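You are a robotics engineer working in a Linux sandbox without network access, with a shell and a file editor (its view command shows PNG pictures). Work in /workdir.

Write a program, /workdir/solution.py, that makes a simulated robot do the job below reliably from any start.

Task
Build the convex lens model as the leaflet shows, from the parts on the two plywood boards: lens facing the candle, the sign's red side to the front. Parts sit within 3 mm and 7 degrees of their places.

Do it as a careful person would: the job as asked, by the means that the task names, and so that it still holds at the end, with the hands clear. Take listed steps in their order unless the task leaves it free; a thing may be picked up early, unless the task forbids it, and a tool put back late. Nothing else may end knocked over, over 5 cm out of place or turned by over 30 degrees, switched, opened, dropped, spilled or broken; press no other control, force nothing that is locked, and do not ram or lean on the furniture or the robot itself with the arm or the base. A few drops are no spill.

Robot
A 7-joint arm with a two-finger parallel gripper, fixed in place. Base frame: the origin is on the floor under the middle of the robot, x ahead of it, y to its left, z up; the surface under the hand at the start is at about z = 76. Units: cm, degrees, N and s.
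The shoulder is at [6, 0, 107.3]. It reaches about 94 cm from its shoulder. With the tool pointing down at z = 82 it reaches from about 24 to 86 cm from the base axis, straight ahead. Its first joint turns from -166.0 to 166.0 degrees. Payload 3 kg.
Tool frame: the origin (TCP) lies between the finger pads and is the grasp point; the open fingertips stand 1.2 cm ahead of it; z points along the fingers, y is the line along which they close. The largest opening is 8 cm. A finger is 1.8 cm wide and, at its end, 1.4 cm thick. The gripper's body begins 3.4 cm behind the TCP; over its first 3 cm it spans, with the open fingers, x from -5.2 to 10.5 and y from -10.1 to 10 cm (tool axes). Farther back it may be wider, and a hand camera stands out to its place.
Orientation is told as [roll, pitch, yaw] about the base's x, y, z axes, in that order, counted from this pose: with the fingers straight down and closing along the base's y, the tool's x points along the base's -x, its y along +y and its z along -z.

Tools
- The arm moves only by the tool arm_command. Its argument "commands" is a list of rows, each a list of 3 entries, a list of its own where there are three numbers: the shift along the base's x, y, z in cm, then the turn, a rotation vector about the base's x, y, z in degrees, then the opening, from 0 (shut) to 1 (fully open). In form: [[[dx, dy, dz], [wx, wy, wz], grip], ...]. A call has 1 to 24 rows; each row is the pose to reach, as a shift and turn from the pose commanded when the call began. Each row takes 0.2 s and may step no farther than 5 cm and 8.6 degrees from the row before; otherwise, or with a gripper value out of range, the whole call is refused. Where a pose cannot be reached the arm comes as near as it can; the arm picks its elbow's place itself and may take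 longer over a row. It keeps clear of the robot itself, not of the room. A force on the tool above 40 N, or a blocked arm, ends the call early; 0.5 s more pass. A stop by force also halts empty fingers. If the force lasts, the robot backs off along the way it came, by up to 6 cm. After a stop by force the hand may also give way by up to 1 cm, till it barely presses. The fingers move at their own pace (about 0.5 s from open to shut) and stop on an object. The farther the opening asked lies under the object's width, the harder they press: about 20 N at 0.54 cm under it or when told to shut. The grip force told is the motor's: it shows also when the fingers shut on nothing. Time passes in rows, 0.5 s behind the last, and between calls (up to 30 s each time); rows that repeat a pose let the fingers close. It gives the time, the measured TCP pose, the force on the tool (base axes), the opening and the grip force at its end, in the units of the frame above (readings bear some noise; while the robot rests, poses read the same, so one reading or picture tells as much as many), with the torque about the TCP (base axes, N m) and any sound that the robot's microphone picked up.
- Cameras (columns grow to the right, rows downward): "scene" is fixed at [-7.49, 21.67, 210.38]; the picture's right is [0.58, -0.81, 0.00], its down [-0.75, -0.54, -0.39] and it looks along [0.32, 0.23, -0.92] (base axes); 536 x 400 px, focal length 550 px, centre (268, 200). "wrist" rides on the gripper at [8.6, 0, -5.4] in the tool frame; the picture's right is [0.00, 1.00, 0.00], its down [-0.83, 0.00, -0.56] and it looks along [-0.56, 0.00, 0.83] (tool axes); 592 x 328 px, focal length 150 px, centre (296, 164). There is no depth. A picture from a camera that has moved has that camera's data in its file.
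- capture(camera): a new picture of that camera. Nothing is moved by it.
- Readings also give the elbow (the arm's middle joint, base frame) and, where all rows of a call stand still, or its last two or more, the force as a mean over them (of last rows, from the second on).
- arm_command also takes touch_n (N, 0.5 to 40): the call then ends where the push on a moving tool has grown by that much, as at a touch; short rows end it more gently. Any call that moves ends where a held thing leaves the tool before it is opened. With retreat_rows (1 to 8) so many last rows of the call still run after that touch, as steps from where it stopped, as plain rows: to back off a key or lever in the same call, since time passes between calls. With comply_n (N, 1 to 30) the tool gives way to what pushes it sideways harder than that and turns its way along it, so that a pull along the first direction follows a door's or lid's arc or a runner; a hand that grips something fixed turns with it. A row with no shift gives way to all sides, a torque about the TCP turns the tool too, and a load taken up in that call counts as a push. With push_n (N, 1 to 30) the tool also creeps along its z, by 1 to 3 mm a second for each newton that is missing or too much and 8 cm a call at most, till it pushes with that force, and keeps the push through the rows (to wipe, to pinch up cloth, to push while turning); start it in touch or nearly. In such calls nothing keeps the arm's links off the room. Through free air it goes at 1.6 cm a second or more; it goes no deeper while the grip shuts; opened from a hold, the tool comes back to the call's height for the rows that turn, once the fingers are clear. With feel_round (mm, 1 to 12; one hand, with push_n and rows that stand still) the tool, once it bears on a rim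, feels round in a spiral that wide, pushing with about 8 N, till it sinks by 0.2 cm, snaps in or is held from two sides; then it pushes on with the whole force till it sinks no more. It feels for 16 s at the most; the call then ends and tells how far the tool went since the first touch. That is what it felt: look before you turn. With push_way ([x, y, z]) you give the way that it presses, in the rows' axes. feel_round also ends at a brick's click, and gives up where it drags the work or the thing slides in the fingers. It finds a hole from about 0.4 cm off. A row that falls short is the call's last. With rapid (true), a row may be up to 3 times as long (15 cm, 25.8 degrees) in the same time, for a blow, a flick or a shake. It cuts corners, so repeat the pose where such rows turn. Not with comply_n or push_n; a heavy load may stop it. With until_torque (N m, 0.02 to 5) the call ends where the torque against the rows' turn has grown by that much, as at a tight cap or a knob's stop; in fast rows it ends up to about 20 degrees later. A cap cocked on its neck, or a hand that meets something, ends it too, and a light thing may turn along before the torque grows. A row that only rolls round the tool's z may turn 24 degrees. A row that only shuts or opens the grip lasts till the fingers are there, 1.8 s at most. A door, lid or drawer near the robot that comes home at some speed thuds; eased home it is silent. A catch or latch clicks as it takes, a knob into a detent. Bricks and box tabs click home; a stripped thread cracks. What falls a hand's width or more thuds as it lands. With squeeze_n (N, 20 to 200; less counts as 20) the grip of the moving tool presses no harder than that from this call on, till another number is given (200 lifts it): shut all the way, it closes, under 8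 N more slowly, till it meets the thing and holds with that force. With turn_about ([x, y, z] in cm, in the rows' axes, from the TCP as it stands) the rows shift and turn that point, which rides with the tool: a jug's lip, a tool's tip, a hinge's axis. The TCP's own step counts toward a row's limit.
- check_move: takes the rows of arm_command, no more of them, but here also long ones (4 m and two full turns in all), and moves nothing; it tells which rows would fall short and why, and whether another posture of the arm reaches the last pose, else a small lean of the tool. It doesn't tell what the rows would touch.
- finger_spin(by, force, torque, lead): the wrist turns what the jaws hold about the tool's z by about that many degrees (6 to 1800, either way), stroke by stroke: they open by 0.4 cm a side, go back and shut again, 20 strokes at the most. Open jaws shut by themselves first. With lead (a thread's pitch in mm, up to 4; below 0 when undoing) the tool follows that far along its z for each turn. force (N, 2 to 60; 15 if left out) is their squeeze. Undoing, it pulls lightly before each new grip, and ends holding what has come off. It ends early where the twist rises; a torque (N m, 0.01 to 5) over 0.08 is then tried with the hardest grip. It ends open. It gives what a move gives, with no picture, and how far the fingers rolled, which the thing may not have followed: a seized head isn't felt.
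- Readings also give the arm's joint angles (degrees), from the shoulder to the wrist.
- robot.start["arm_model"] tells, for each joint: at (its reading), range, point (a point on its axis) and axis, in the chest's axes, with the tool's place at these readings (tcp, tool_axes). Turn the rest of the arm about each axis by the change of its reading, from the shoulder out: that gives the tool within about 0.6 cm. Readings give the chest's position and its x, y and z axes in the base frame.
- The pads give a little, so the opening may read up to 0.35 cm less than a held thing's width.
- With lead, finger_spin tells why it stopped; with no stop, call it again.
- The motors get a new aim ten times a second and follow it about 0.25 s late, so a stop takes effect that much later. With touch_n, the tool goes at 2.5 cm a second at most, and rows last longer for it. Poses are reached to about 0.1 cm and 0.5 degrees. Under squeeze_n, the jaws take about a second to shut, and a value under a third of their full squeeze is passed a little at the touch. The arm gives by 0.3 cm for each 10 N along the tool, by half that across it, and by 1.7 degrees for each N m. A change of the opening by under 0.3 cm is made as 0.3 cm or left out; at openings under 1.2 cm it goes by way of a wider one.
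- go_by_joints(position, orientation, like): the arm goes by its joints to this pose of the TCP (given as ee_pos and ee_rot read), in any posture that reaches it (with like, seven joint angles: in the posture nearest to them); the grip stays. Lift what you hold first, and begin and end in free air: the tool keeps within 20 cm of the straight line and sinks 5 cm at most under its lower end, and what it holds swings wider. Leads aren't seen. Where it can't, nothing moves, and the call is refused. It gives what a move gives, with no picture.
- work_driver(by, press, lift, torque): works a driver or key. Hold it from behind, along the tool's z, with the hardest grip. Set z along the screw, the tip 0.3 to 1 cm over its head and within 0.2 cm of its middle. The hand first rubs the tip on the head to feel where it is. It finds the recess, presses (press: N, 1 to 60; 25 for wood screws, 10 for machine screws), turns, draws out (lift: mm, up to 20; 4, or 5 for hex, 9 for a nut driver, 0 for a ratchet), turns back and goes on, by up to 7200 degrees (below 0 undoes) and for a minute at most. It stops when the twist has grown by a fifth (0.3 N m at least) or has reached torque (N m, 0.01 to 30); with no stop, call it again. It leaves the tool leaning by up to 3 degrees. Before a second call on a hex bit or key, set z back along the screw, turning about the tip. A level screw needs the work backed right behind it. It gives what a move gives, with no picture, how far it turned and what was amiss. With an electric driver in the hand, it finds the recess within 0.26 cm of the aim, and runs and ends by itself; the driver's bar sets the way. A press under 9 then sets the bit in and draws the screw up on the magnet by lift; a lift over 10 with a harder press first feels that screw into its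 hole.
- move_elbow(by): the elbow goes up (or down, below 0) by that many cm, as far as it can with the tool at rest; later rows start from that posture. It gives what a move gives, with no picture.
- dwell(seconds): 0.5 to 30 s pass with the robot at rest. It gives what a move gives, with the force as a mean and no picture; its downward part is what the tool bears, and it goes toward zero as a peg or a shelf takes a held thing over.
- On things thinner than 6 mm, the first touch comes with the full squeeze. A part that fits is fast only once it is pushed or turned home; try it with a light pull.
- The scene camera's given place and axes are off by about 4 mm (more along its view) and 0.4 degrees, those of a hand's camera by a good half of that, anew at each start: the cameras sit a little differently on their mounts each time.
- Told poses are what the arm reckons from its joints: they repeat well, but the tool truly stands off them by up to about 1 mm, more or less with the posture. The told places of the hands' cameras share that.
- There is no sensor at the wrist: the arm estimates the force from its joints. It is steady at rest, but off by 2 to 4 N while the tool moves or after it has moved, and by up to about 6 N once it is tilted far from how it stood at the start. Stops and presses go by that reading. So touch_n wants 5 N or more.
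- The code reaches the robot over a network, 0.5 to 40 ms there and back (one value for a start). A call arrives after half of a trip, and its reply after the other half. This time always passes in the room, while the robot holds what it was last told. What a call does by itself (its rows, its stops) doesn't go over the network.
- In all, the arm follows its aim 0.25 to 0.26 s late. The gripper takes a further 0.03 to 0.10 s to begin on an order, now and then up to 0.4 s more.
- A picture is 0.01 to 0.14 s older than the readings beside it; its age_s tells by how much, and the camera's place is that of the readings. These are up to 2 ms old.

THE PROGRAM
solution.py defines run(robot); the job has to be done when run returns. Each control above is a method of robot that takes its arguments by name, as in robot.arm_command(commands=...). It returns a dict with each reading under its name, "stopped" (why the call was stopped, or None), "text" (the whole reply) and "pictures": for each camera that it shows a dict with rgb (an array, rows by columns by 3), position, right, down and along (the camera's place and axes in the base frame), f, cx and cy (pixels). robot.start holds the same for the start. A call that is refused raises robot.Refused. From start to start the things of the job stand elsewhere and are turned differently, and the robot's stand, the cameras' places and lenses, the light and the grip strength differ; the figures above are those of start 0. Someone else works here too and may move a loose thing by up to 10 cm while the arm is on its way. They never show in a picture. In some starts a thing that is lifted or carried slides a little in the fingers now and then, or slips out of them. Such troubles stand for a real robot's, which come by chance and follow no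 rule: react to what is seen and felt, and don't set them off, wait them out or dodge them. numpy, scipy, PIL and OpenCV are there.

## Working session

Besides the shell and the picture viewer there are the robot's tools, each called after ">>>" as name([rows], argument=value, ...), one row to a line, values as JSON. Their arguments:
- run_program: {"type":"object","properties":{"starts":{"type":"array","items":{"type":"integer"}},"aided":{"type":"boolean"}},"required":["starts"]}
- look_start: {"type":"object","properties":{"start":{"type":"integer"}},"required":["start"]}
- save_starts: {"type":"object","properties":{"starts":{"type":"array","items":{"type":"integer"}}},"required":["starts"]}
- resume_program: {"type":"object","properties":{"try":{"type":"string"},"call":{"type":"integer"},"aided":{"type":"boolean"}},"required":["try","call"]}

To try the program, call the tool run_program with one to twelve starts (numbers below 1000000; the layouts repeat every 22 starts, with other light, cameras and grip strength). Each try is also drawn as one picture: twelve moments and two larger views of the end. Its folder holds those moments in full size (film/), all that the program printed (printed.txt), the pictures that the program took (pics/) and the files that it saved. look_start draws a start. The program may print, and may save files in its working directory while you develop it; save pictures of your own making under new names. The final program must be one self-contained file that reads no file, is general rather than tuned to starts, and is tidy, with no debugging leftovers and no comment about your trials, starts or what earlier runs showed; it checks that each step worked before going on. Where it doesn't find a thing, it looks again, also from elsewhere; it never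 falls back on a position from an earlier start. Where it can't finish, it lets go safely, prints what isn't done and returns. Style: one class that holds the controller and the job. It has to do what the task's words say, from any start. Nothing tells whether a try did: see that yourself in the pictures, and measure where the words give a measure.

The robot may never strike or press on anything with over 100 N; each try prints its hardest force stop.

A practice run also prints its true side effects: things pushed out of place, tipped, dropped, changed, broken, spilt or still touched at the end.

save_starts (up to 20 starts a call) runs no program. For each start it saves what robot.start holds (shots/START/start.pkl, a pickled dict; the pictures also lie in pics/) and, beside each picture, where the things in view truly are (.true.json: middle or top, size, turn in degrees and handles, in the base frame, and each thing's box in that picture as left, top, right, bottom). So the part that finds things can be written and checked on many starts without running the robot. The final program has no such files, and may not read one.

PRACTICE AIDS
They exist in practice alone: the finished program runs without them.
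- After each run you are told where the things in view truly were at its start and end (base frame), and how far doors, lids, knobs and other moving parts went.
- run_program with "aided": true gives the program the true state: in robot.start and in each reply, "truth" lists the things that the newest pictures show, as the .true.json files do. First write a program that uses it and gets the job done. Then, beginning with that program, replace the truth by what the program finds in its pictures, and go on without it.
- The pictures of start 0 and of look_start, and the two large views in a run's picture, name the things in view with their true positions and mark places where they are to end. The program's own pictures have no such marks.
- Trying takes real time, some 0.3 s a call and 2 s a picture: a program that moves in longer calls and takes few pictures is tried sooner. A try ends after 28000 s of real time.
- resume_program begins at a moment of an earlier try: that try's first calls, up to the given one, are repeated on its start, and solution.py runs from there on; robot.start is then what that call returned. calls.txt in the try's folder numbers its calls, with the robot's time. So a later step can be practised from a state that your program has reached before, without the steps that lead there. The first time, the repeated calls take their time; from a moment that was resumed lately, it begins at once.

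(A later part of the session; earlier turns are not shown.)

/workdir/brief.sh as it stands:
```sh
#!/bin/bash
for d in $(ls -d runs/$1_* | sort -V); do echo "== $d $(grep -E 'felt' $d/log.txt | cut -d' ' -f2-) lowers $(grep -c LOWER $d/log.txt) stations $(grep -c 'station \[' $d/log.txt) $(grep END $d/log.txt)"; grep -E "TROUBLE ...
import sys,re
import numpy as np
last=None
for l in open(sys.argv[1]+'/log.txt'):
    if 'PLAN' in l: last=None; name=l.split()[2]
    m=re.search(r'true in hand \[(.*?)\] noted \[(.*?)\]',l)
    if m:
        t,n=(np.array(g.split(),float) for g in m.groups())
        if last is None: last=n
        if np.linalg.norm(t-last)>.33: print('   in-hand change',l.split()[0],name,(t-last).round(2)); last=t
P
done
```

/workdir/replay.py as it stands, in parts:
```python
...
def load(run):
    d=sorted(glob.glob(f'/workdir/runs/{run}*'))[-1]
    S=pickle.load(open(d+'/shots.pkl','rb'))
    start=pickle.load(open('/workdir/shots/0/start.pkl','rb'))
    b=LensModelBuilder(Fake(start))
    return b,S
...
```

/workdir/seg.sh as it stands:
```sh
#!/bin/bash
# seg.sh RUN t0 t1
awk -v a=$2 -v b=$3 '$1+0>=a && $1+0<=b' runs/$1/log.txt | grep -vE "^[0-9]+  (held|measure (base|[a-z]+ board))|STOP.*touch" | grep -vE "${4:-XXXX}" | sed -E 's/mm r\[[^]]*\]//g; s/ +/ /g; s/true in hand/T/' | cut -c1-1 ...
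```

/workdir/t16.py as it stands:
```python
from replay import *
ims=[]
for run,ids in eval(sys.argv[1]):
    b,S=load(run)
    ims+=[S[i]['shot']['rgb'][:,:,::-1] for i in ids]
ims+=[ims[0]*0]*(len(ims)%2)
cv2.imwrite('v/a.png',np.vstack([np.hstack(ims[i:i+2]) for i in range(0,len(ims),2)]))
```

>>> run_program(starts=[110,111,112,113,114,115,116,117,118,119,120,121], aided=true)

```text
start 110: the program ran to its end; ended at 775 s after 355 calls; force stops 0; side effects: none; picture: runs/031_start110/film.png
truly, at the start (base frame, cm): lens model base middle [38.5, 55.5, 77.8], turned -45.0 degrees; slotted block middle [8.1, 67.2, 79.2], turned 156.0 degrees; slotted block middle [26.5, 77.8, 77.2], turned -127.0 degrees; white screen board middle [15.8, 79.3, 82.1], turned -45.0 degrees; red title sign middle [12.0, 75.5, 78.9], turned -45.0 degrees; slit paper cup middle [56.0, 38.9, 81.4], turned -136.0 degrees; round glass lens middle [51.4, 30.6, 78.9], turned -143.0 degrees; green bottle cap middle [64.7, 24.0, 78.5], turned 9.0 degrees; yellow candle middle [56.4, 23.0, 80.0], turned 127.0 degrees; screen parts board middle [11.7, 75.2, 76.8], turned -45.0 degrees
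truly, at the end (base frame, cm): lens model base middle [38.5, 55.5, 77.8], turned -45.0 degrees; slotted block middle [30.3, 68.6, 79.1], turned -44.0 degrees; slotted block middle [25.5, 63.7, 79.1], turned 136.0 degrees; white screen board middle [27.9, 66.2, 84.8], turned -134.0 degrees; red title sign middle [39.7, 47.3, 79.8], turned -45.0 degrees; slit paper cup middle [38.1, 55.9, 82.2], turned -135.0 degrees; round glass lens middle [38.1, 55.8, 86.7], turned 45.0 degrees; green bottle cap middle [48.3, 45.6, 78.7], turned 85.0 degrees; yellow candle middle [48.3, 45.6, 81.7], turned 49.0 degrees
truly, parts that move: lighter trigger slides from 0 (shut) to 8 (open) mm: -0 at the start, -0 to -0 on the way, -0 at the end
The model is built.

start 111: the program ran to its end; ended at 588 s after 92 calls; force stops 0; side effects: none; picture: runs/031_start111/film.png
truly, at the start (base frame, cm): lens model base middle [29.6, 45.8, 77.8], turned -48.0 degrees; slotted block middle [6.4, 84.6, 77.2], turned 97.0 degrees; slotted block middle [18.2, 70.1, 77.2], turned -58.0 degrees; white screen board middle [11.2, 72.0, 82.1], turned -66.0 degrees; red title sign middle [6.3, 69.9, 78.9], turned -66.0 degrees; slit paper cup middle [60.9, 16.9, 80.8], turned -163.0 degrees; round glass lens middle [45.4, 23.4, 78.9], turned -135.0 degrees; green bottle cap middle [48.4, 19.9, 78.5], turned -105.0 degrees; yellow candle middle [51.3, 16.6, 80.0], turned 135.0 degrees; screen parts board middle [5.9, 69.7, 76.8], turned -66.0 degrees
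truly, at the end (base frame, cm): lens model base middle [29.6, 45.8, 77.8], turned -48.0 degrees; slotted block middle [2.3, 88.4, 77.2], turned 90.0 degrees; slotted block middle [18.2, 70.1, 77.2], turned -58.0 degrees; white screen board middle [11.2, 72.0, 82.1], turned -66.0 degrees; red title sign middle [6.3, 69.9, 78.9], turned -66.0 degrees; slit paper cup middle [60.9, 16.9, 80.8], turned -163.0 degrees; round glass lens middle [45.4, 23.4, 78.9], turned -135.0 degrees; green bottle cap middle [48.4, 19.9, 78.5], turned -105.0 degrees; yellow candle middle [51.3, 16.6, 80.0], turned 135.0 degrees
truly, parts that move: lighter trigger slides from 0 (shut) to 8 (open) mm: -0 at the start, -0 to -0 on the way, -0 at the end; matchbox tray slides from 0 (shut) to 98 (open) mm: 0 at the start, 0 to 0 on the way, 0 at the end
Not in place: first block, second block, screen, cup, lens, cap, candle, sign

start 112: the program ran to its end; ended at 782 s after 367 calls; force stops 0; side effects: none; picture: runs/031_start112/film.png
truly, at the start (base frame, cm): lens model base middle [35.9, 62.4, 77.8], turned -42.0 degrees; slotted block middle [-3.4, 82.9, 77.2], turned -105.0 degrees; slotted block middle [8.8, 72.5, 79.2], turned -45.0 degrees; white screen board middle [14.3, 83.0, 82.1], turned -45.0 degrees; red title sign middle [10.6, 79.2, 78.9], turned -45.0 degrees; slit paper cup middle [58.2, 44.1, 81.4], turned 40.0 degrees; round glass lens middle [51.5, 39.0, 78.9], turned -140.0 degrees; green bottle cap middle [51.2, 32.7, 78.5], turned 170.0 degrees; yellow candle middle [56.9, 31.8, 80.0], turned 130.0 degrees
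truly, at the end (base frame, cm): lens model base middle [35.9, 62.4, 77.8], turned -42.0 degrees; slotted block middle [22.5, 70.0, 79.1], turned 137.0 degrees; slotted block middle [27.1, 75.0, 79.1], turned -43.0 degrees; white screen board middle [24.9, 72.6, 84.8], turned 47.0 degrees; red title sign middle [37.3, 54.1, 79.8], turned -42.0 degrees; slit paper cup middle [35.6, 62.8, 82.2], turned -132.0 degrees; round glass lens middle [35.6, 62.7, 86.7], turned 48.0 degrees; green bottle cap middle [46.3, 53.0, 78.7], turned -26.0 degrees; yellow candle middle [46.3, 53.0, 81.7], turned 1.0 degrees
truly, parts that move: lighter trigger slides from 0 (shut) to 8 (open) mm: -0 at the start, -0 to -0 on the way, -0 at the end; matchbox tray slides from 0 (shut) to 98 (open) mm: 0 at the start, 0 to 0 on the way, 0 at the end
The model is built.

start 113: the program ran to its end; ended at 778 s after 351 calls; force stops 0; side effects: none; picture: runs/031_start113/film.png
truly, at the start (base frame, cm): lens model base middle [35.0, 51.2, 77.8], turned -32.0 degrees; slotted block middle [1.1, 73.5, 79.2], turned -95.0 degrees; slotted block middle [10.9, 84.5, 79.2], turned 10.0 degrees; white screen board middle [16.8, 77.4, 82.1], turned -45.0 degrees; red title sign middle [13.0, 73.6, 78.9], turned -45.0 degrees; slit paper cup middle [59.8, 32.0, 81.4], turned 94.0 degrees; round glass lens middle [50.1, 24.8, 78.9], turned -122.0 degrees; green bottle cap middle [54.8, 13.9, 77.5], turned -25.0 degrees; yellow candle middle [57.4, 19.5, 80.0], turned 148.0 degrees; screen parts board middle [12.7, 73.2, 76.8], turned -45.0 degrees
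truly, at the end (base frame, cm): lens model base middle [35.0, 51.2, 77.8], turned -32.0 degrees; slotted block middle [24.1, 62.1, 79.1], turned 149.0 degrees; slotted block middle [20.6, 56.3, 79.1], turned 149.0 degrees; white screen board middle [22.2, 59.3, 84.8], turned -122.0 degrees; red title sign middle [37.9, 43.5, 79.8], turned -32.0 degrees; slit paper cup middle [34.7, 51.4, 82.2], turned 57.0 degrees; round glass lens middle [34.7, 51.4, 86.7], turned 58.0 degrees; green bottle cap middle [46.8, 43.7, 78.7], turned -45.0 degrees; yellow candle middle [46.8, 43.6, 81.7], turned -117.0 degrees
truly, parts that move: lighter trigger slides from 0 (shut) to 8 (open) mm: -0 at the start, -0 to -0 on the way, -0 at the end
The model is built.

start 114: the program ran to its end; ended at 749 s after 351 calls; force stops 0; side effects: none; picture: runs/031_start114/film.png
truly, at the start (base frame, cm): lens model base middle [42.6, 50.6, 77.8], turned -41.0 degrees; slotted block middle [17.6, 76.4, 79.2], turned -64.0 degrees; slotted block middle [12.5, 72.8, 79.2], turned 127.0 degrees; white screen board middle [20.6, 76.5, 82.1], turned -58.0 degrees; red title sign middle [16.1, 73.7, 78.9], turned -58.0 degrees; slit paper cup middle [64.5, 33.7, 81.4], turned 46.0 degrees; round glass lens middle [58.3, 28.0, 78.9], turned -134.0 degrees; green bottle cap middle [72.6, 29.9, 78.5], turned -152.0 degrees; yellow candle middle [64.3, 21.3, 80.0], turned 136.0 degrees; screen parts board middle [15.7, 73.4, 76.8], turned -58.0 degrees
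truly, at the end (base frame, cm): lens model base middle [42.6, 50.6, 77.8], turned -41.0 degrees; slotted block middle [29.1, 57.9, 79.1], turned 140.0 degrees; slotted block middle [33.5, 63.0, 79.1], turned 140.0 degrees; white screen board middle [31.4, 60.6, 84.8], turned 50.0 degrees; red title sign middle [44.3, 42.6, 79.8], turned -41.0 degrees; slit paper cup middle [42.3, 51.0, 82.2], turned 49.0 degrees; round glass lens middle [42.3, 51.1, 86.7], turned 49.0 degrees; green bottle cap middle [53.3, 41.4, 78.7], turned 56.0 degrees; yellow candle middle [53.3, 41.4, 81.7], turned 173.0 degrees
truly, parts that move: lighter trigger slides from 0 (shut) to 8 (open) mm: -0 at the start, -0 to -0 on the way, -0 at the end; matchbox tray slides from 0 (shut) to 98 (open) mm: 0 at the start, 0 to 0 on the way, 0 at the end
The model is built.

start 115: the program ran to its end; ended at 746 s after 345 calls; force stops 0; side effects: none; picture: runs/031_start115/film.png
truly, at the start (base frame, cm): lens model base middle [29.9, 62.5, 77.8], turned -48.0 degrees; slotted block middle [-6.2, 76.1, 79.2], turned -4.0 degrees; slotted block middle [6.1, 72.8, 79.2], turned -166.0 degrees; white screen board middle [6.5, 84.0, 82.1], turned -40.0 degrees; red title sign middle [3.1, 79.9, 78.9], turned -40.0 degrees; slit paper cup middle [56.5, 32.8, 81.4], turned -38.0 degrees; round glass lens middle [42.4, 30.8, 78.9], turned -140.0 degrees; green bottle cap middle [37.9, 32.2, 78.5], turned 5.0 degrees; yellow candle middle [47.7, 23.4, 80.0], turned 130.0 degrees; lens parts board middle [48.3, 30.5, 76.8], turned -50.0 degrees; lens model leaflet middle [63.7, 60.1, 90.8], turned -51.0 degrees
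truly, at the end (base frame, cm): lens model base middle [29.9, 62.5, 77.8], turned -48.0 degrees; slotted block middle [17.4, 71.4, 79.1], turned -49.0 degrees; slotted block middle [22.5, 75.9, 79.1], turned 131.0 degrees; white screen board middle [19.9, 73.7, 84.8], turned -138.0 degrees; red title sign middle [30.7, 54.2, 79.8], turned -48.0 degrees; slit paper cup middle [29.6, 62.9, 82.2], turned 42.0 degrees; round glass lens middle [29.5, 62.9, 86.7], turned 37.0 degrees; green bottle cap middle [39.4, 52.1, 78.7], turned -123.0 degrees; yellow candle middle [39.4, 52.1, 81.7], turned 153.0 degrees
truly, parts that move: lighter trigger slides from 0 (shut) to 8 (open) mm: -0 at the start, -0 to -0 on the way, -0 at the end
The model is built.

start 116: the program ran to its end; ended at 644 s after 285 calls; force stops 0; side effects: none; picture: runs/031_start116/film.png
truly, at the start (base frame, cm): lens model base middle [40.7, 49.6, 77.8], turned 161.0 degrees; slotted block middle [22.3, 69.8, 79.2], turned -108.0 degrees; slotted block middle [10.5, 70.8, 79.2], turned -20.0 degrees; white screen board middle [20.1, 80.7, 82.1], turned -45.0 degrees; red title sign middle [16.3, 77.0, 78.9], turned -45.0 degrees; slit paper cup middle [66.6, 34.5, 81.4], turned 40.0 degrees; round glass lens middle [59.8, 29.5, 78.9], turned -140.0 degrees; green bottle cap middle [61.7, 25.0, 78.5], turned 166.0 degrees; yellow candle middle [65.1, 22.2, 80.0], turned 130.0 degrees; lens parts board middle [65.7, 29.2, 76.8], turned -50.0 degrees
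truly, at the end (base frame, cm): lens model base middle [40.7, 49.6, 77.8], turned 161.0 degrees; slotted block middle [53.8, 41.5, 79.1], turned -18.0 degrees; slotted block middle [55.9, 48.0, 79.1], turned -18.0 degrees; white screen board middle [54.9, 44.8, 84.8], turned -108.0 degrees; red title sign middle [36.1, 56.5, 79.8], turned 161.0 degrees; slit paper cup middle [41.2, 49.5, 82.2], turned 71.0 degrees; round glass lens middle [41.3, 49.5, 86.7], turned 71.0 degrees; green bottle cap middle [27.5, 54.2, 78.7], turned 89.0 degrees; yellow candle middle [27.5, 54.3, 81.7], turned 36.0 degrees
truly, parts that move: lighter trigger slides from 0 (shut) to 8 (open) mm: -0 at the start, -0 to -0 on the way, -0 at the end
The model is built.

start 117: the program ran to its end; ended at 818 s after 354 calls; force stops 0; side effects: none; picture: runs/031_start117/film.png
truly, at the start (base frame, cm): lens model base middle [38.7, 55.1, 77.8], turned -57.0 degrees; slotted block middle [3.8, 79.2, 79.2], turned 23.0 degrees; slotted block middle [22.9, 76.4, 77.2], turned 9.0 degrees; white screen board middle [12.7, 77.4, 82.1], turned -40.0 degrees; red title sign middle [9.2, 73.4, 78.9], turned -40.0 degrees; slit paper cup middle [59.7, 32.7, 81.4], turned 10.0 degrees; round glass lens middle [50.8, 27.4, 78.9], turned -147.0 degrees; green bottle cap middle [59.8, 15.5, 77.6], turned 59.0 degrees; yellow candle middle [55.2, 19.4, 80.0], turned 123.0 degrees; lens parts board middle [56.6, 26.4, 76.8], turned -57.0 degrees; lens model leaflet middle [66.8, 61.0, 90.8], turned -45.0 degrees
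truly, at the end (base frame, cm): lens model base middle [38.7, 55.1, 77.8], turned -57.0 degrees; slotted block middle [33.4, 69.5, 79.1], turned 124.0 degrees; slotted block middle [27.7, 65.8, 79.1], turned -56.0 degrees; white screen board middle [30.7, 67.7, 84.8], turned 34.0 degrees; red title sign middle [38.1, 46.8, 79.8], turned -57.0 degrees; slit paper cup middle [38.4, 55.6, 82.2], turned -147.0 degrees; round glass lens middle [38.4, 55.6, 86.7], turned 33.0 degrees; green bottle cap middle [46.4, 43.4, 78.7], turned -160.0 degrees; yellow candle middle [46.3, 43.3, 81.7], turned 49.0 degrees
truly, parts that move: lighter trigger slides from 0 (shut) to 8 (open) mm: -0 at the start, -0 to -0 on the way, -0 at the end; matchbox tray slides from 0 (shut) to 98 (open) mm: 0 at the start, 0 to 0 on the way, 0 at the end
The model is built.

start 118: the program ran to its end; ended at 872 s after 423 calls; force stops 0; side effects: none; picture: runs/031_start118/film.png
truly, at the start (base frame, cm): lens model base middle [38.4, 48.2, 77.8], turned -34.0 degrees; slotted block middle [4.3, 64.0, 79.2], turned -44.0 degrees; slotted block middle [10.0, 52.3, 77.2], turned -110.0 degrees; white screen board middle [9.9, 69.7, 82.1], turned -44.0 degrees; red title sign middle [6.2, 65.9, 78.9], turned -44.0 degrees; slit paper cup middle [59.5, 27.1, 81.4], turned -10.0 degrees; round glass lens middle [51.4, 21.3, 78.9], turned -145.0 degrees; green bottle cap middle [61.0, 16.9, 78.5], turned 125.0 degrees; yellow candle middle [56.1, 13.5, 80.0], turned 125.0 degrees; screen parts board middle [5.9, 65.5, 76.8], turned -44.0 degrees
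truly, at the end (base frame, cm): lens model base middle [38.4, 48.3, 77.8], turned -34.0 degrees; slotted block middle [27.9, 59.6, 79.1], turned -33.0 degrees; slotted block middle [24.1, 53.9, 79.1], turned 146.0 degrees; white screen board middle [26.0, 56.8, 84.8], turned -124.0 degrees; red title sign middle [41.1, 40.4, 79.8], turned -34.0 degrees; slit paper cup middle [38.0, 48.6, 82.2], turned 56.0 degrees; round glass lens middle [38.0, 48.7, 86.7], turned 55.0 degrees; green bottle cap middle [50.0, 40.4, 78.7], turned 164.0 degrees; yellow candle middle [50.0, 40.4, 81.7], turned -115.0 degrees
truly, parts that move: lighter trigger slides from 0 (shut) to 8 (open) mm: -0 at the start, -0 to -0 on the way, -0 at the end; matchbox tray slides from 0 (shut) to 98 (open) mm: 0 at the start, 0 to 0 on the way, 0 at the end
The model is built.

start 119: the program ran to its end; ended at 1113 s after 470 calls; force stops 0; side effects: none; picture: runs/031_start119/film.png
truly, at the start (base frame, cm): lens model base middle [42.3, 53.5, 77.8], turned -46.0 degrees; slotted block middle [13.4, 82.4, 79.2], turned -73.0 degrees; slotted block middle [17.4, 67.3, 79.2], turned -41.0 degrees; white screen board middle [24.0, 82.2, 82.1], turned -53.0 degrees; red title sign middle [19.7, 79.0, 78.9], turned -53.0 degrees; slit paper cup middle [74.3, 27.0, 81.4], turned -80.0 degrees; round glass lens middle [58.8, 28.8, 78.9], turned -132.0 degrees; green bottle cap middle [55.4, 30.8, 78.5], turned 65.0 degrees; yellow candle middle [65.1, 22.3, 80.0], turned 138.0 degrees; lens parts board middle [64.7, 29.4, 76.8], turned -42.0 degrees
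truly, at the end (base frame, cm): lens model base middle [42.3, 53.5, 77.8], turned -46.0 degrees; slotted block middle [34.0, 67.0, 79.3], turned -46.0 degrees; slotted block middle [29.9, 61.3, 79.6], turned -46.0 degrees; white screen board middle [36.2, 58.7, 79.7], turned -142.0 degrees; red title sign middle [19.7, 79.0, 78.9], turned -53.0 degrees; slit paper cup middle [74.3, 27.0, 81.4], turned -80.0 degrees; round glass lens middle [58.8, 28.8, 78.9], turned -132.0 degrees; green bottle cap middle [55.4, 30.8, 78.5], turned 65.0 degrees; yellow candle middle [65.1, 22.3, 80.0], turned 138.0 degrees
truly, parts that move: lighter trigger slides from 0 (shut) to 8 (open) mm: -0 at the start, -0 to -0 on the way, -0 at the end; matchbox tray slides from 0 (shut) to 98 (open) mm: 0 at the start, 0 to 0 on the way, 0 at the end
Not in place: screen, cup, lens, cap, candle, sign

start 120: the program ran to its end; ended at 790 s after 355 calls; force stops 0; side effects: none; picture: runs/031_start120/film.png
truly, at the start (base frame, cm): lens model base middle [43.3, 65.0, 77.8], turned -47.0 degrees; slotted block middle [6.4, 76.4, 79.2], turned -173.0 degrees; slotted block middle [11.4, 69.3, 77.2], turned 57.0 degrees; white screen board middle [17.7, 86.3, 82.1], turned -37.0 degrees; red title sign middle [14.5, 82.0, 78.9], turned -37.0 degrees; slit paper cup middle [59.8, 41.3, 81.4], turned 64.0 degrees; round glass lens middle [52.8, 32.8, 78.9], turned -130.0 degrees; green bottle cap middle [70.3, 38.6, 77.5], turned 141.0 degrees; yellow candle middle [59.3, 26.5, 80.0], turned 140.0 degrees
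truly, at the end (base frame, cm): lens model base middle [43.3, 65.0, 77.8], turned -47.0 degrees; slotted block middle [30.5, 73.6, 79.1], turned 134.0 degrees; slotted block middle [35.4, 78.3, 79.1], turned 134.0 degrees; white screen board middle [33.0, 75.7, 84.8], turned -136.0 degrees; red title sign middle [44.2, 56.8, 79.8], turned -47.0 degrees; slit paper cup middle [42.9, 65.4, 82.2], turned 43.0 degrees; round glass lens middle [42.9, 65.3, 86.7], turned 44.0 degrees; green bottle cap middle [52.9, 54.9, 78.7], turned -136.0 degrees; yellow candle middle [52.9, 54.9, 81.7], turned 165.0 degrees
truly, parts that move: lighter trigger slides from 0 (shut) to 8 (open) mm: -0 at the start, -0 to -0 on the way, -0 at the end
The model is built.

start 121: the program ran to its end; ended at 610 s after 281 calls; force stops 0; side effects: none; picture: runs/031_start121/film.png
truly, at the start (base frame, cm): lens model base middle [32.4, 49.2, 77.8], turned -52.0 degrees; slotted block middle [18.8, 68.2, 79.2], turned -25.0 degrees; slotted block middle [2.3, 75.7, 79.2], turned -27.0 degrees; white screen board middle [14.3, 76.3, 82.1], turned -41.0 degrees; red title sign middle [10.8, 72.3, 78.9], turned -41.0 degrees; slit paper cup middle [63.1, 30.6, 80.8], turned -159.0 degrees; round glass lens middle [48.2, 24.7, 78.9], turned -144.0 degrees; green bottle cap middle [55.7, 21.2, 78.5], turned 43.0 degrees; yellow candle middle [52.9, 17.0, 80.0], turned 126.0 degrees; screen parts board middle [10.5, 71.9, 76.8], turned -41.0 degrees
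truly, at the end (base frame, cm): lens model base middle [32.4, 49.2, 77.8], turned -52.0 degrees; slotted block middle [20.6, 59.0, 79.1], turned 129.0 degrees; slotted block middle [25.9, 63.1, 79.1], turned 129.0 degrees; white screen board middle [23.3, 61.1, 84.8], turned 38.0 degrees; red title sign middle [32.5, 41.0, 79.8], turned -52.0 degrees; slit paper cup middle [32.2, 49.6, 82.2], turned -142.0 degrees; round glass lens middle [32.1, 49.6, 86.7], turned 38.0 degrees; green bottle cap middle [40.9, 38.1, 78.7], turned 153.0 degrees; yellow candle middle [40.9, 38.1, 81.7], turned 23.0 degrees
truly, parts that move: lighter trigger slides from 0 (shut) to 8 (open) mm: -0 at the start, -0 to -0 on the way, -0 at the end; matchbox tray slides from 0 (shut) to 98 (open) mm: 0 at the start, 0 to 0 on the way, 0 at the end
The model is built.
```

```bash
cd /workdir; python3 verdict.py 031 | cut -c1-220; ./brief.sh 031 0 | grep -E "==|in-hand" | grep -B1 in-hand | cut -c1-70;  ./seg.sh 031_start111 90 230 | head -24
```

```text
031_start110 ('775', '164') L 10 |  | redo  | ['the arm stopped on its way: stoppe']  
031_start111 ('588', '371') L 0 | fir 117.0mm t0 y-10, sec 155.8mm t0 y-10, scr 174.2mm t2 y-18, cup 431.4mm t22 y-25, len 290.0mm t0 y0, cap 181.4mm t0 y0, can 225.4mm t0 y0, sig 402.9mm t0 y-18 | redo  | ['things have 
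031_start112 ('782', '148') L 11 |  | redo sc  | ['no grip takes the lens to its plac']  
031_start113 ('778', '152') L 11 |  | redo  | ['the arm stopped on its way: stoppe']  
031_start114 ('749', '125') L 12 | scr 2.4mm t0 y1 | redo sc sc  | ["the screen doesn't go into its pla"]  
031_start115 ('746', '131') L 10 |  | redo sc sc  | []  
031_start116 ('644', '130') L 8 |  | redo  | []  
031_start117 ('818', '186') L 11 |  | redo  | []  
031_start118 ('872', '180') L 20 |  | redo  | ["the first block doesn't go into it", 'the arm stopped on its way: stoppe', "the cup didn't come up"]  
031_start119 ('1113', '381') L 18 | fir 5.2mm t34 y-0, sec 9.4mm t3 y-0, scr 87.0mm t2 y-6, cup 420.8mm t0 y-34, len 312.2mm t0 y0, cap 130.8mm t0 y0, can 249.2mm t0 y0, sig 411.6mm t0 y-7 | redo sc sc  | ["the screen do
031_start120 ('790', '146') L 11 | scr 2.0mm t2 y1 | redo le  | []  
031_start121 ('610', '122') L 8 |  | redo  | []  
== runs/031_start110 felt 78.39 seen 78.41 lowers 10 stations 2 775 EN
   in-hand change 329 second [-0.04  0.01  1.28]
   in-hand change 663 candle [ 0.16 -0.05  1.33]
--
== runs/031_start113 felt 78.43 seen 78.28 lowers 11 stations 2 778 EN
   in-hand change 219 second [-0.32  0.02  0.71]
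   in-hand change 231 second [ 0.14 -0.04  0.34]
   in-hand change 321 screen [0.04 0.01 1.4 ]
   in-hand change 392 cup [-0.06  0.01  0.46]
   in-hand change 495 lens [-0.13 -0.04  0.59]
   in-hand change 726 sign [-0.06  0.01  0.51]
== runs/031_start114 felt 78.42 seen 78.77 lowers 12 stations 0 749 EN
   in-hand change 160 first [0.02 0.   0.35]
   in-hand change 378 screen [-0.05  0.03  1.42]
   in-hand change 385 screen [ 0.   -0.09  0.43]
   in-hand change 420 screen [0.06 0.05 0.65]
   in-hand change 529 lens [-0.01 -0.06  0.51]
   in-hand change 698 sign [-0.09 -0.01  0.78]
--
== runs/031_start117 felt 78.44 seen 78.3 lowers 11 stations 3 818 END
   in-hand change 608 lens [0.2  0.02 0.72]
== runs/031_start118 felt 78.47 seen 78.58 lowers 20 stations 1 872 EN
   in-hand change 148 first [-0.14 -0.13  0.97]
== runs/031_start119 felt 78.42 seen 78.39 lowers 18 stations 1 1113 E
   in-hand change 409 screen [0.03 0.03 1.44]
98 measure screen [9, 10] False 0.13 d[0. 0. 0.]
98 measure sign [9, 10] True 0.55 d[-0.3 -0.2 -0. ]
98 locate first block [9, 10] 21 [ 6.28 84.62 77.23] h129.2 t90.0 seat0 ['1.21/1.82', '0.99/2.06']
98 locate second block [9, 10] 21 None []
127 locate second block [11, 12] 28 [18.13 70.07 77.23] h-2.3 t90.0 seat0 ['0.55/0.90', '0.53/1.16']
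127 SCOUT second block [18.13 70.07 77.23] h-2.3 t90.0 true [([6.4, 84.6, 77.2], 97.0, 90)]
143 locate first block [13] 12 [ 6.36 84.61 77.28] h9.2 t90.0 seat0 ['0.90/1.44', '0.68/1.44']
155 measure screen [13, 14] True 0.66 d[-0.1 -1.8 -0. ]
155 locate first block [13, 14] 2.5 [ 6.35 84.62 77.32] h21.8 t90.0 seat0 ['1.87/2.96', '1.33/2.97']
155 PLAN first block [ 6.35 84.62 77.32] h21.8 t90.0 tool tilt 18.0 grip [-1.1 0.3 -0.3] station [ 0.8 67.44 78.83] h180.0 t90.0
167 locate first block [15] 12 [ 2.29 88.53 77.25] h-10.3 t90.0 seat0 ['0.65/0.81', '0.55/0.91']
167 picked w 4.58 0.0
167 TROUBLE things have moved round the first block
175 locate first block [16] 12 [ 2.28 88.43 77.31] h-103.1 t90.0 seat0 ['0.92/0.99', '0.72/1.19']
180 measure screen [16, 17] True 0.72 d[-0.1 0. 0. ]
180 locate first block [16, 17] 2.5 [ 2.27 88.42 77.3 ] h-124.0 t90.0 seat0 ['1.90/2.30', '1.33/2.52']
180 PLAN first block none
180 PLAN first block none
180 PLAN first block none
180 PLAN first block none
180 TROUBLE no grip takes the first block to its place
209 locate first block [18] 12 [ 2.28 88.46 77.27] h-8.4 t90.0 seat0 ['0.88/1.20', '0.70/1.40']
216 measure screen [18, 19] True 0.65 d[0.2 0.7 0. ]
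216 locate first block [18, 19] 2.5 [ 2.28 88.44 77.28] h-37.3 t90.0 seat0 ['2.08/2.69', '1.54/2.90']
```

```bash
cd /workdir; t=$(grep "PLAN screen" runs/031_start119/log.txt | head -1 | cut -d' ' -f1); ./seg.sh 031_start119 $t 1200 "measure (first|second)|INSPECT .*block True" | head -70
```

```text
286 measure screen [35, 36] True 0.72 d[0.1 1. 0. ]
286 PLAN screen [23.96 82.21 82.17] h-53.5 t2.0 tool tilt 11.0 grip [ 4.5 -0.3 3. ] station None
294 measure screen [37] True 0.54 d[0.2 0.6 0. ]
299 measure screen [37, 38] True 0.59 d[0.2 0.7 0. ]
306 T [-3.82 0.04 3.83] noted [-3.91 0. 3.8 ]
306 picked w 0.28 21.3
311 T [-3.77 0.02 3.86] noted [-3.91 -0.02 3.8 ]
315 T [-3.85 -0.03 3.79] noted [-3.91 0.06 3.8 ]
322 LOWER screen from d[ 0.1 0.4 18.6] -> d[-0.2 0.6 0.7] left 0.07 F [ 0.7 -0.6 5.1]
340 measure screen [42, 43] True 0.38 d[-1.8 0.5 -1.6]
340 INSPECT screen False [0.28 1.9 ] [-0.27 0.08 -0. ]
340 PLAN screen [31.69 64.42 84.74] h-137.7 t0.5 tool tilt 1.0 grip [-0. -0. 3.] station None
346 measure screen [44] True 0.66 d[0.6 0.2 0. ]
350 measure screen [44, 45] True 0.72 d[0.9 0.9 0.1]
358 T [-0.01 -0.03 2.85] noted [0.05 0. 2.97]
358 picked w 0.28 20.9
366 T [0. 0.06 2.9 ] noted [ 0.05 -0.14 2.97]
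370 T [-0.01 0.01 2.87] noted [0.06 0.07 2.97]
377 LOWER screen from d[ 0. 0.3 18.1] -> d[-0.5 0.3 0.9] left 0.09 F [-0.2 -0.9 4.7]
393 measure screen [49, 50] True 0.46 d[ 3.4 0.8 -1.5]
393 INSPECT screen False [0.26 4.31] [ 0.23 0.13 -0.01]
393 PLAN screen [32.14 64.09 84.73] h45.9 t3.8 tool tilt 4.0 grip [-0. -0. 3.] station None
397 measure screen [51] True 0.68 d[ 0. 0.2 -0. ]
402 measure screen [51, 52] True 0.56 d[-0. 0.6 -0. ]
409 T [-0.03 0.03 4.42] noted [-0.06 0. 2.98]
409 picked w 0.28 21.4
410 T [-0.03 0.09 4.43] noted [-0.06 0.07 2.98]
415 T [0.01 0.04 4.42] noted [-0.06 0.06 2.98]
421 LOWER screen from d[-0.3 0.5 18.3] -> d[-0.4 0.8 15.8] left 1.58 F [ 0.5 -0.3 1.4]
422 T [0. 0.03 4.42] noted [-0.05 0.04 2.98]
427 LOWER screen from d[ 0.2 -0.1 17.7] -> d[-0.2 0.9 15.4] left 1.54 F [0.7 1. 0.7]
429 T [0. 0.09 4.45] noted [-0.05 0.06 2.98]
435 LOWER screen from d[-0. 1.1 17.7] -> d[-0.2 1.3 15.6] left 1.56 F [-0.3 -0.1 1.6]
436 T [0.01 0.06 4.46] noted [-0.06 0.06 2.98]
442 LOWER screen from d[ 0.4 -0.8 18.3] -> d[-0.4 -0.2 15.5] left 1.55 F [0.1 0.5 1.1]
443 T [0. 0.11 4.48] noted [-0.05 0.08 2.98]
450 LOWER screen from d[-0.5 0.3 18.3] -> d[-1. 0. 15.6] left 1.56 F [-0.5 0.2 0.3]
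451 T [0.02 0.04 4.42] noted [-0.05 0.08 2.98]
457 LOWER screen from d[ 0. -0. 17.9] -> d[-0.3 0.2 15.6] left 1.56 F [-0.9 -0.3 0.5]
458 T [0.01 0.02 4.45] noted [-0.05 0.07 2.98]
464 LOWER screen from d[ 0.4 1.7 18. ] -> d[-0.8 1.3 15.5] left 1.55 F [-0.5 -0.3 1.2]
466 T [ 0.01 -0.01 4.44] noted [-0.05 0.08 2.98]
469 LOWER screen from d[ 0.4 -1.5 17.8] -> d[ 0.2 -1.7 15.6] left 1.56 F [-0.2 -0.1 1.2]
470 T [-0.05 0.08 4.45] noted [-0.06 0.09 2.98]
474 LOWER screen from d[-0.9 0.1 18.3] -> d[-1.3 0.2 15.5] left 1.55 F [-0.4 0.2 1.5]
476 T [0.03 0.02 4.4 ] noted [-0.05 0.07 2.98]
479 LOWER screen from d[ 1.1 -0.4 18. ] -> d[ 1.6 -0.5 15.4] left 1.54 F [0.5 0.2 1.3]
481 TROUBLE the screen doesn't go into its place
488 T [0.01 0.04 4.45] noted [-0.05 0.09 2.98]
495 LOWER screen from d[ 0.6 0.8 14.3] -> d[ 0.1 1. 14.2] left 1.42 F [-0.2 0.5 -0.4]
496 sag 1.42
508 T [ 0.02 -0.02 4.44] noted [-0.06 0.03 4.4 ]
513 T [-0.01 -0.07 4.44] noted [-0.06 -0.12 4.4 ]
519 LOWER screen from d[ 0.8 -0.3 17.9] -> d[ 0.3 0.2 17.1] left 1.71 F [-0.2 -0.2 0.9]
520 T [-0.09 -0.05 4.4 ] noted [-0.06 -0.14 4.4 ]
525 LOWER screen from d[ 0.1 -0.3 18. ] -> d[ 0.1 -0.4 13.2] left 1.32 F [-1.4 0.1 1.1]
542 measure screen [69, 70] False -0.10 d[0. 0. 0.]
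548 measure screen [69, 70, 71] False -0.21 d[0. 0. 0.]
554 locate screen board [72] 12 None []
554 measure screen [69, 70, 71, 72] False -0.20 d[0. 0. 0.]
560 locate screen [73] 12 [43.95 57.34 81.67] h140.9 t144.5 seat0 ['0.36/0.93', '0.34/0.47']
565 locate screen [73, 74] 2.5 [44.24 54.99 84.43] h145.2 t143.4 seat0 ['0.51/1.67', '0.46/1.59']
570 locate screen [73, 74, 75] 2.5 None []
570 locate screen [75] 12 [37.12 47.65 81.48] h-19.3 t124.2 seat0 ['0.53/1.19', '0.49/1.10']
577 locate screen [75, 76] 2.5 [39.73 44.78 76.04] h45.0 t90.0 seat0 ['0.33/1.08', '0.33/1.04']
577 locate screen [76] 12 [48.01 51.61 81.74] h96.4 t118.4 seat0 ['0.49/1.04', '0.44/1.01']
584 locate screen [76, 77] 2.5 None []
584 locate screen [77] 12 [44.69 38.46 80.89] h37.4 t93.7 seat0 ['0.82/0.95', '0.52/0.65']
589 locate screen [77, 78] 2.5 None []
589 locate screen [78] 12 [45.36 39.16 83.22] h140.7 t28.9 seat0 ['0.54/0.89', '0.37/0.87']
```

```bash
cd /workdir; python3 - <<'E'
from replay import *
b,S=load('031_start119')
for i in (64,66,67,68,69):
    print(i,S[i]['reading']['clock'],[(x['centre'],x['yaw'],x['tilt']) for x in S[i]['truth'] if x['name'] in('slotted block','white screen board')])
E
python3 t16.py "[('031_start119',[64,67,68,69])]"
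```

```text
64 475.5 [([34.4, 66.5, 79.2], -46.0, 5), ([29.5, 61.8, 79.2], -46.0, 5), ([32.0, 64.1, 85.3], 44.0, 0)]
66 508.5 [([33.9, 66.9, 79.3], -45.0, 55), ([29.4, 61.9, 79.1], -46.0, 0), ([32.0, 64.2, 89.2], -136.0, 0)]
67 513.0 [([33.9, 66.9, 79.3], -45.0, 55), ([29.4, 61.9, 79.1], -46.0, 0), ([32.1, 64.2, 86.8], -136.0, 0)]
68 520.3 [([33.9, 66.9, 79.3], -45.0, 55), ([29.4, 61.9, 79.1], -46.0, 0), ([32.0, 64.0, 86.9], -136.0, 0)]
69 539.0 [([34.0, 67.0, 79.3], -46.0, 56), ([29.4, 61.9, 79.1], -48.0, 0), ([31.3, 63.5, 85.5], -140.0, 9)]
```

View /workdir/v/a.png

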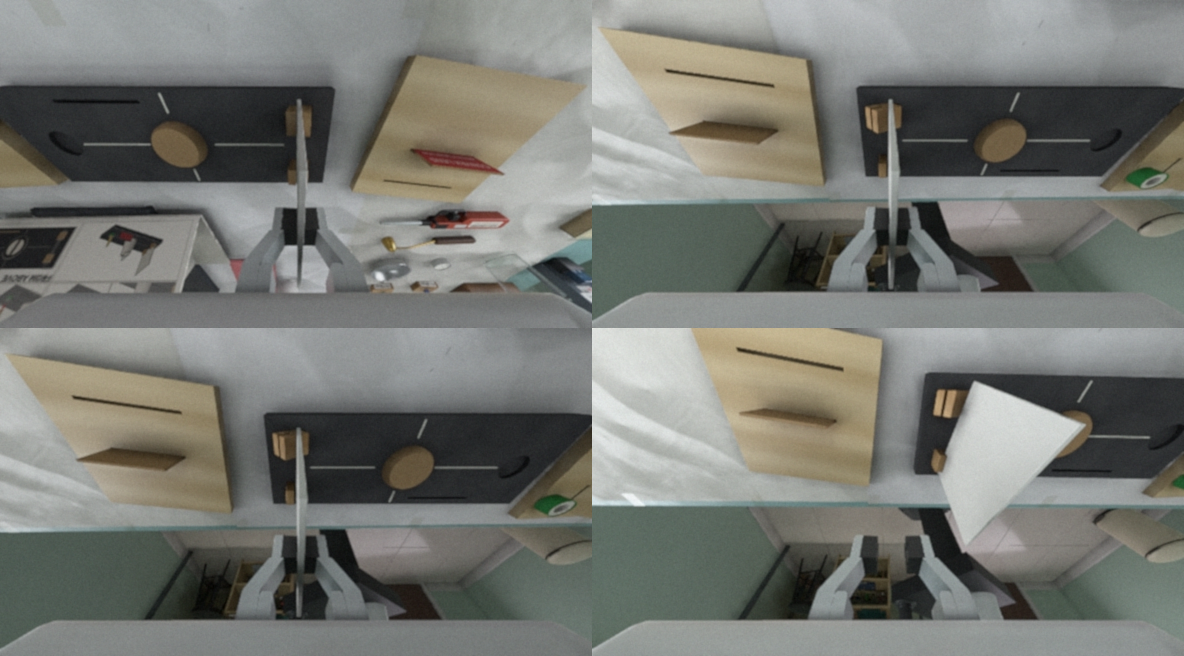

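```bash
cd /workdir && wc -l src/*.py && cat src/b_x*.py src/i_job.py
```

```text
  123 src/a_math.py
   18 src/b_const.py
  255 src/b_shapes.py
  152 src/b_views.py
   36 src/b_x.py
  212 src/c_arm.py
   57 src/d_look.py
  216 src/e_find.py
  193 src/f_survey.py
  120 src/g_plan.py
  161 src/h_handle.py
  112 src/i_job.py
 1655 total
# How far a pose may be corrected from pictures: shifts along x, y and z, then turns about them
MOUNT_PLAY = np.array([.25, .25, .45, .3, .3, .3])
RESTING_PLAY = np.array([2, 2, .08, .15, .15, 20])
LEANING_PLAY = np.array([2, 2, .4, 15, 15, 20])
SUPPORT_PLAY = np.array([.3, .3, .08, .15, .15, .6])
LEVEL_PLAY = np.array([.15, .15, .04, .15, .15, 2])
PROPPED_PLAY = np.array([.15, .15, .04, 1.5, 1.5, 1.5])
SLOT_PLAY = np.array([.25, .25, .01, 2, 2, 2.5])
POCKET_PLAY = np.array([.25, .25, .01, .1, .1, 2.5])
HOLDER_PLAY = np.array([.12, .12, .01, .1, .1, 2])
HELD_PLAY = np.array([.04, .15, .03, 1, .4, 1.5])
EDGE_TRUST = .15
# The share of a thing's marks that the pictures must bear out
SURE, FAINT = .3, .22
LEAST_SEEN = {"lens": .1, "screen": .1, "leaflet": .17}
LEAST_SEEN_SEATED = {"block": .2, "sign": .45}
OVERVIEW_HEIGHT = 33.5

# Planning: the cost of a further grip, and by how many slants a part may be set down askew
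REGRIP = 2.0
TIPPING = {"block": 2, "cap": 3}
ELBOW_ROOM = 14
LEAST_CAMERA_HEIGHT = 3.5

# Handling: forces in N. The paper cup is held at an opening a little under its width.
SQUEEZE, PRESS = 20, 8
CUP_WIDTH, CUP_OPENING = 5.4, 4.95
# A carried part may slide down in the fingers by SAG, so it is brought no nearer to its place than HOVER at speed.
SAG, HOVER, OVERSHOOT = 1.8, 4.5, .2
WEDGING = 2.3
# Where a part is tried round its place: along the pads, then along the line on which they close
NUDGES = [(0, 0), (0, 0), (.08, 0), (-.08, 0), (0, .06), (0, -.06), (.16, 0), (-.16, 0), (0, .12), (0, -.12)]
WELL_SEATED, WELL_CENTRED = .2, .14
MOST_FAILURES, MOST_STEPS = 12, 120


    # ------------------------------------------------------------------ the job

    def misplacement(self, thing):
        """How far a part is noted to be from its place on the base, in cm and degrees."""
        errors = invert(self.base.pose @ TARGETS[thing.name].place) @ thing.pose @ thing.shape.twins
        angles = (angle_between(errors[:, :3, 2], Z) if len(errors) > 4
                  else np.linalg.norm(turn_between(np.eye(4), errors), axis=-1))
        return np.linalg.norm(errors[0, :3, 3]), angles.min()

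    def sits_well(self, thing, limit=WELL_SEATED):
        """Whether a part is noted to be in its place. The more often it was tried, the less is asked."""
        if thing.seat is not TARGETS[thing.name]:
            return False
        distance, angle = self.misplacement(thing)
        return distance < min(limit + .015 * thing.failures, .28) and angle < min(5 + .4 * thing.failures, 6.8)

    def bring(self, thing, seat):
        """Takes a part one grip nearer to a seat, or moves aside what is in its way."""
        moved, way = thing, self.plan(thing, seat)
        if way is None:
            moved = self.hindrance(thing, seat)
            self.find(moved)
            way = self.plan(moved, TARGETS[moved.name], np.stack([thing.pose, self.goal(thing, seat)])[:, :3, 3])
        if way is None:
            raise RuntimeError(f"the {moved.name} is in the way")
        self.checked, self.destination = False, way.seat
        self.pick(moved, way.grip)
        if way.seat is None:
            self.set_down(moved, way.pose)
        else:
            self.insert(moved, way.seat)

    def advance(self, thing):
        """Finds a part and, unless it sits well in its place, does the next thing that gets it there."""
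        target = TARGETS[thing.name]
        rider = next((self.things[name] for name in HOLDERS if thing.name in HOLDERS[name]), None)
        ridden = rider is not None and rider.seat is TARGETS[rider.name]
        self.find(thing)
        thing.done = self.sits_well(thing, WELL_CENTRED if thing.kind == "cup" and not ridden else WELL_SEATED)
        if thing.done:
            return
        thing.failures += thing.seat is target
        for holder in self.holders(thing, thing.seat):
            if not self.sits_well(holder, WELL_CENTRED + .04):
                holder.done = False
                return
        if ridden and self.find_seated(rider):
            self.bring(rider, STORED[rider.name])
        else:
            self.bring(thing, target)

    def check_model(self):
        """Looks the whole model over, and marks the parts that need a closer look."""
        facing, views = self.facing(), []
        for x, side in ((-10, (.5, -.6, 1)), (-10, (.5, .6, 1)), (6, (-.3, .6, 1)), (6, (0, -.7, 1))):
            views.append(self.look_at(carry(facing, [(x, 0, 3)])[0], 17, facing[:3, :3] @ side))
        self.measure(self.base, views, SUPPORT_PLAY)
        for thing in (self.things[name] for name in PARTS):
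            thing.done = self.measure(thing, views) and self.sits_well(thing, WELL_SEATED + .04)
        self.checked = True

    def assemble(self):
        """Works on the first part of the leaflet that isn't in its place, till all are and a last check agrees."""
        for _ in range(MOST_STEPS):
            thing = next((self.things[name] for name in PARTS if not self.things[name].done), None)
            if thing is None and self.checked:
                return
            if thing is None:
                self.check_model()
                continue
            if thing.failures > MOST_FAILURES:
                raise RuntimeError(f"the {thing.name} couldn't be set in its place")
            try:
                if self.held is None:
                    self.advance(thing)
                else:
                    self.recover(self.held)
            except (RuntimeError, self.robot.Refused) as trouble:
                self.report(trouble)
                thing.failures += 1

    def let_go(self):
        """Leaves the hand empty and well above the work."""
        if self.held is not None:
            try:
                self.recover(self.held)
            except (RuntimeError, self.robot.Refused):
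                if self.held is not None:
                    self.creep(shift(0, 0, self.table - self.aim[2, 3]) @ self.aim, .3, PRESS)
                    self.release()
        if self.base.pose is not None:
            self.overview(0, -18)

    def report(self, trouble):
        print(trouble)

    def build(self):
        try:
            self.survey()
            self.assemble()
        except (RuntimeError, self.robot.Refused) as trouble:
            self.report(trouble)
        try:
            self.let_go()
        except (RuntimeError, self.robot.Refused) as trouble:
            self.report(trouble)
        missing = [name for name in PARTS if not self.things[name].done]
        print("Not in place: " + ", ".join(missing) if missing else "The model is built.")


def run(robot):
    LensModelBuilder(robot).build()
```

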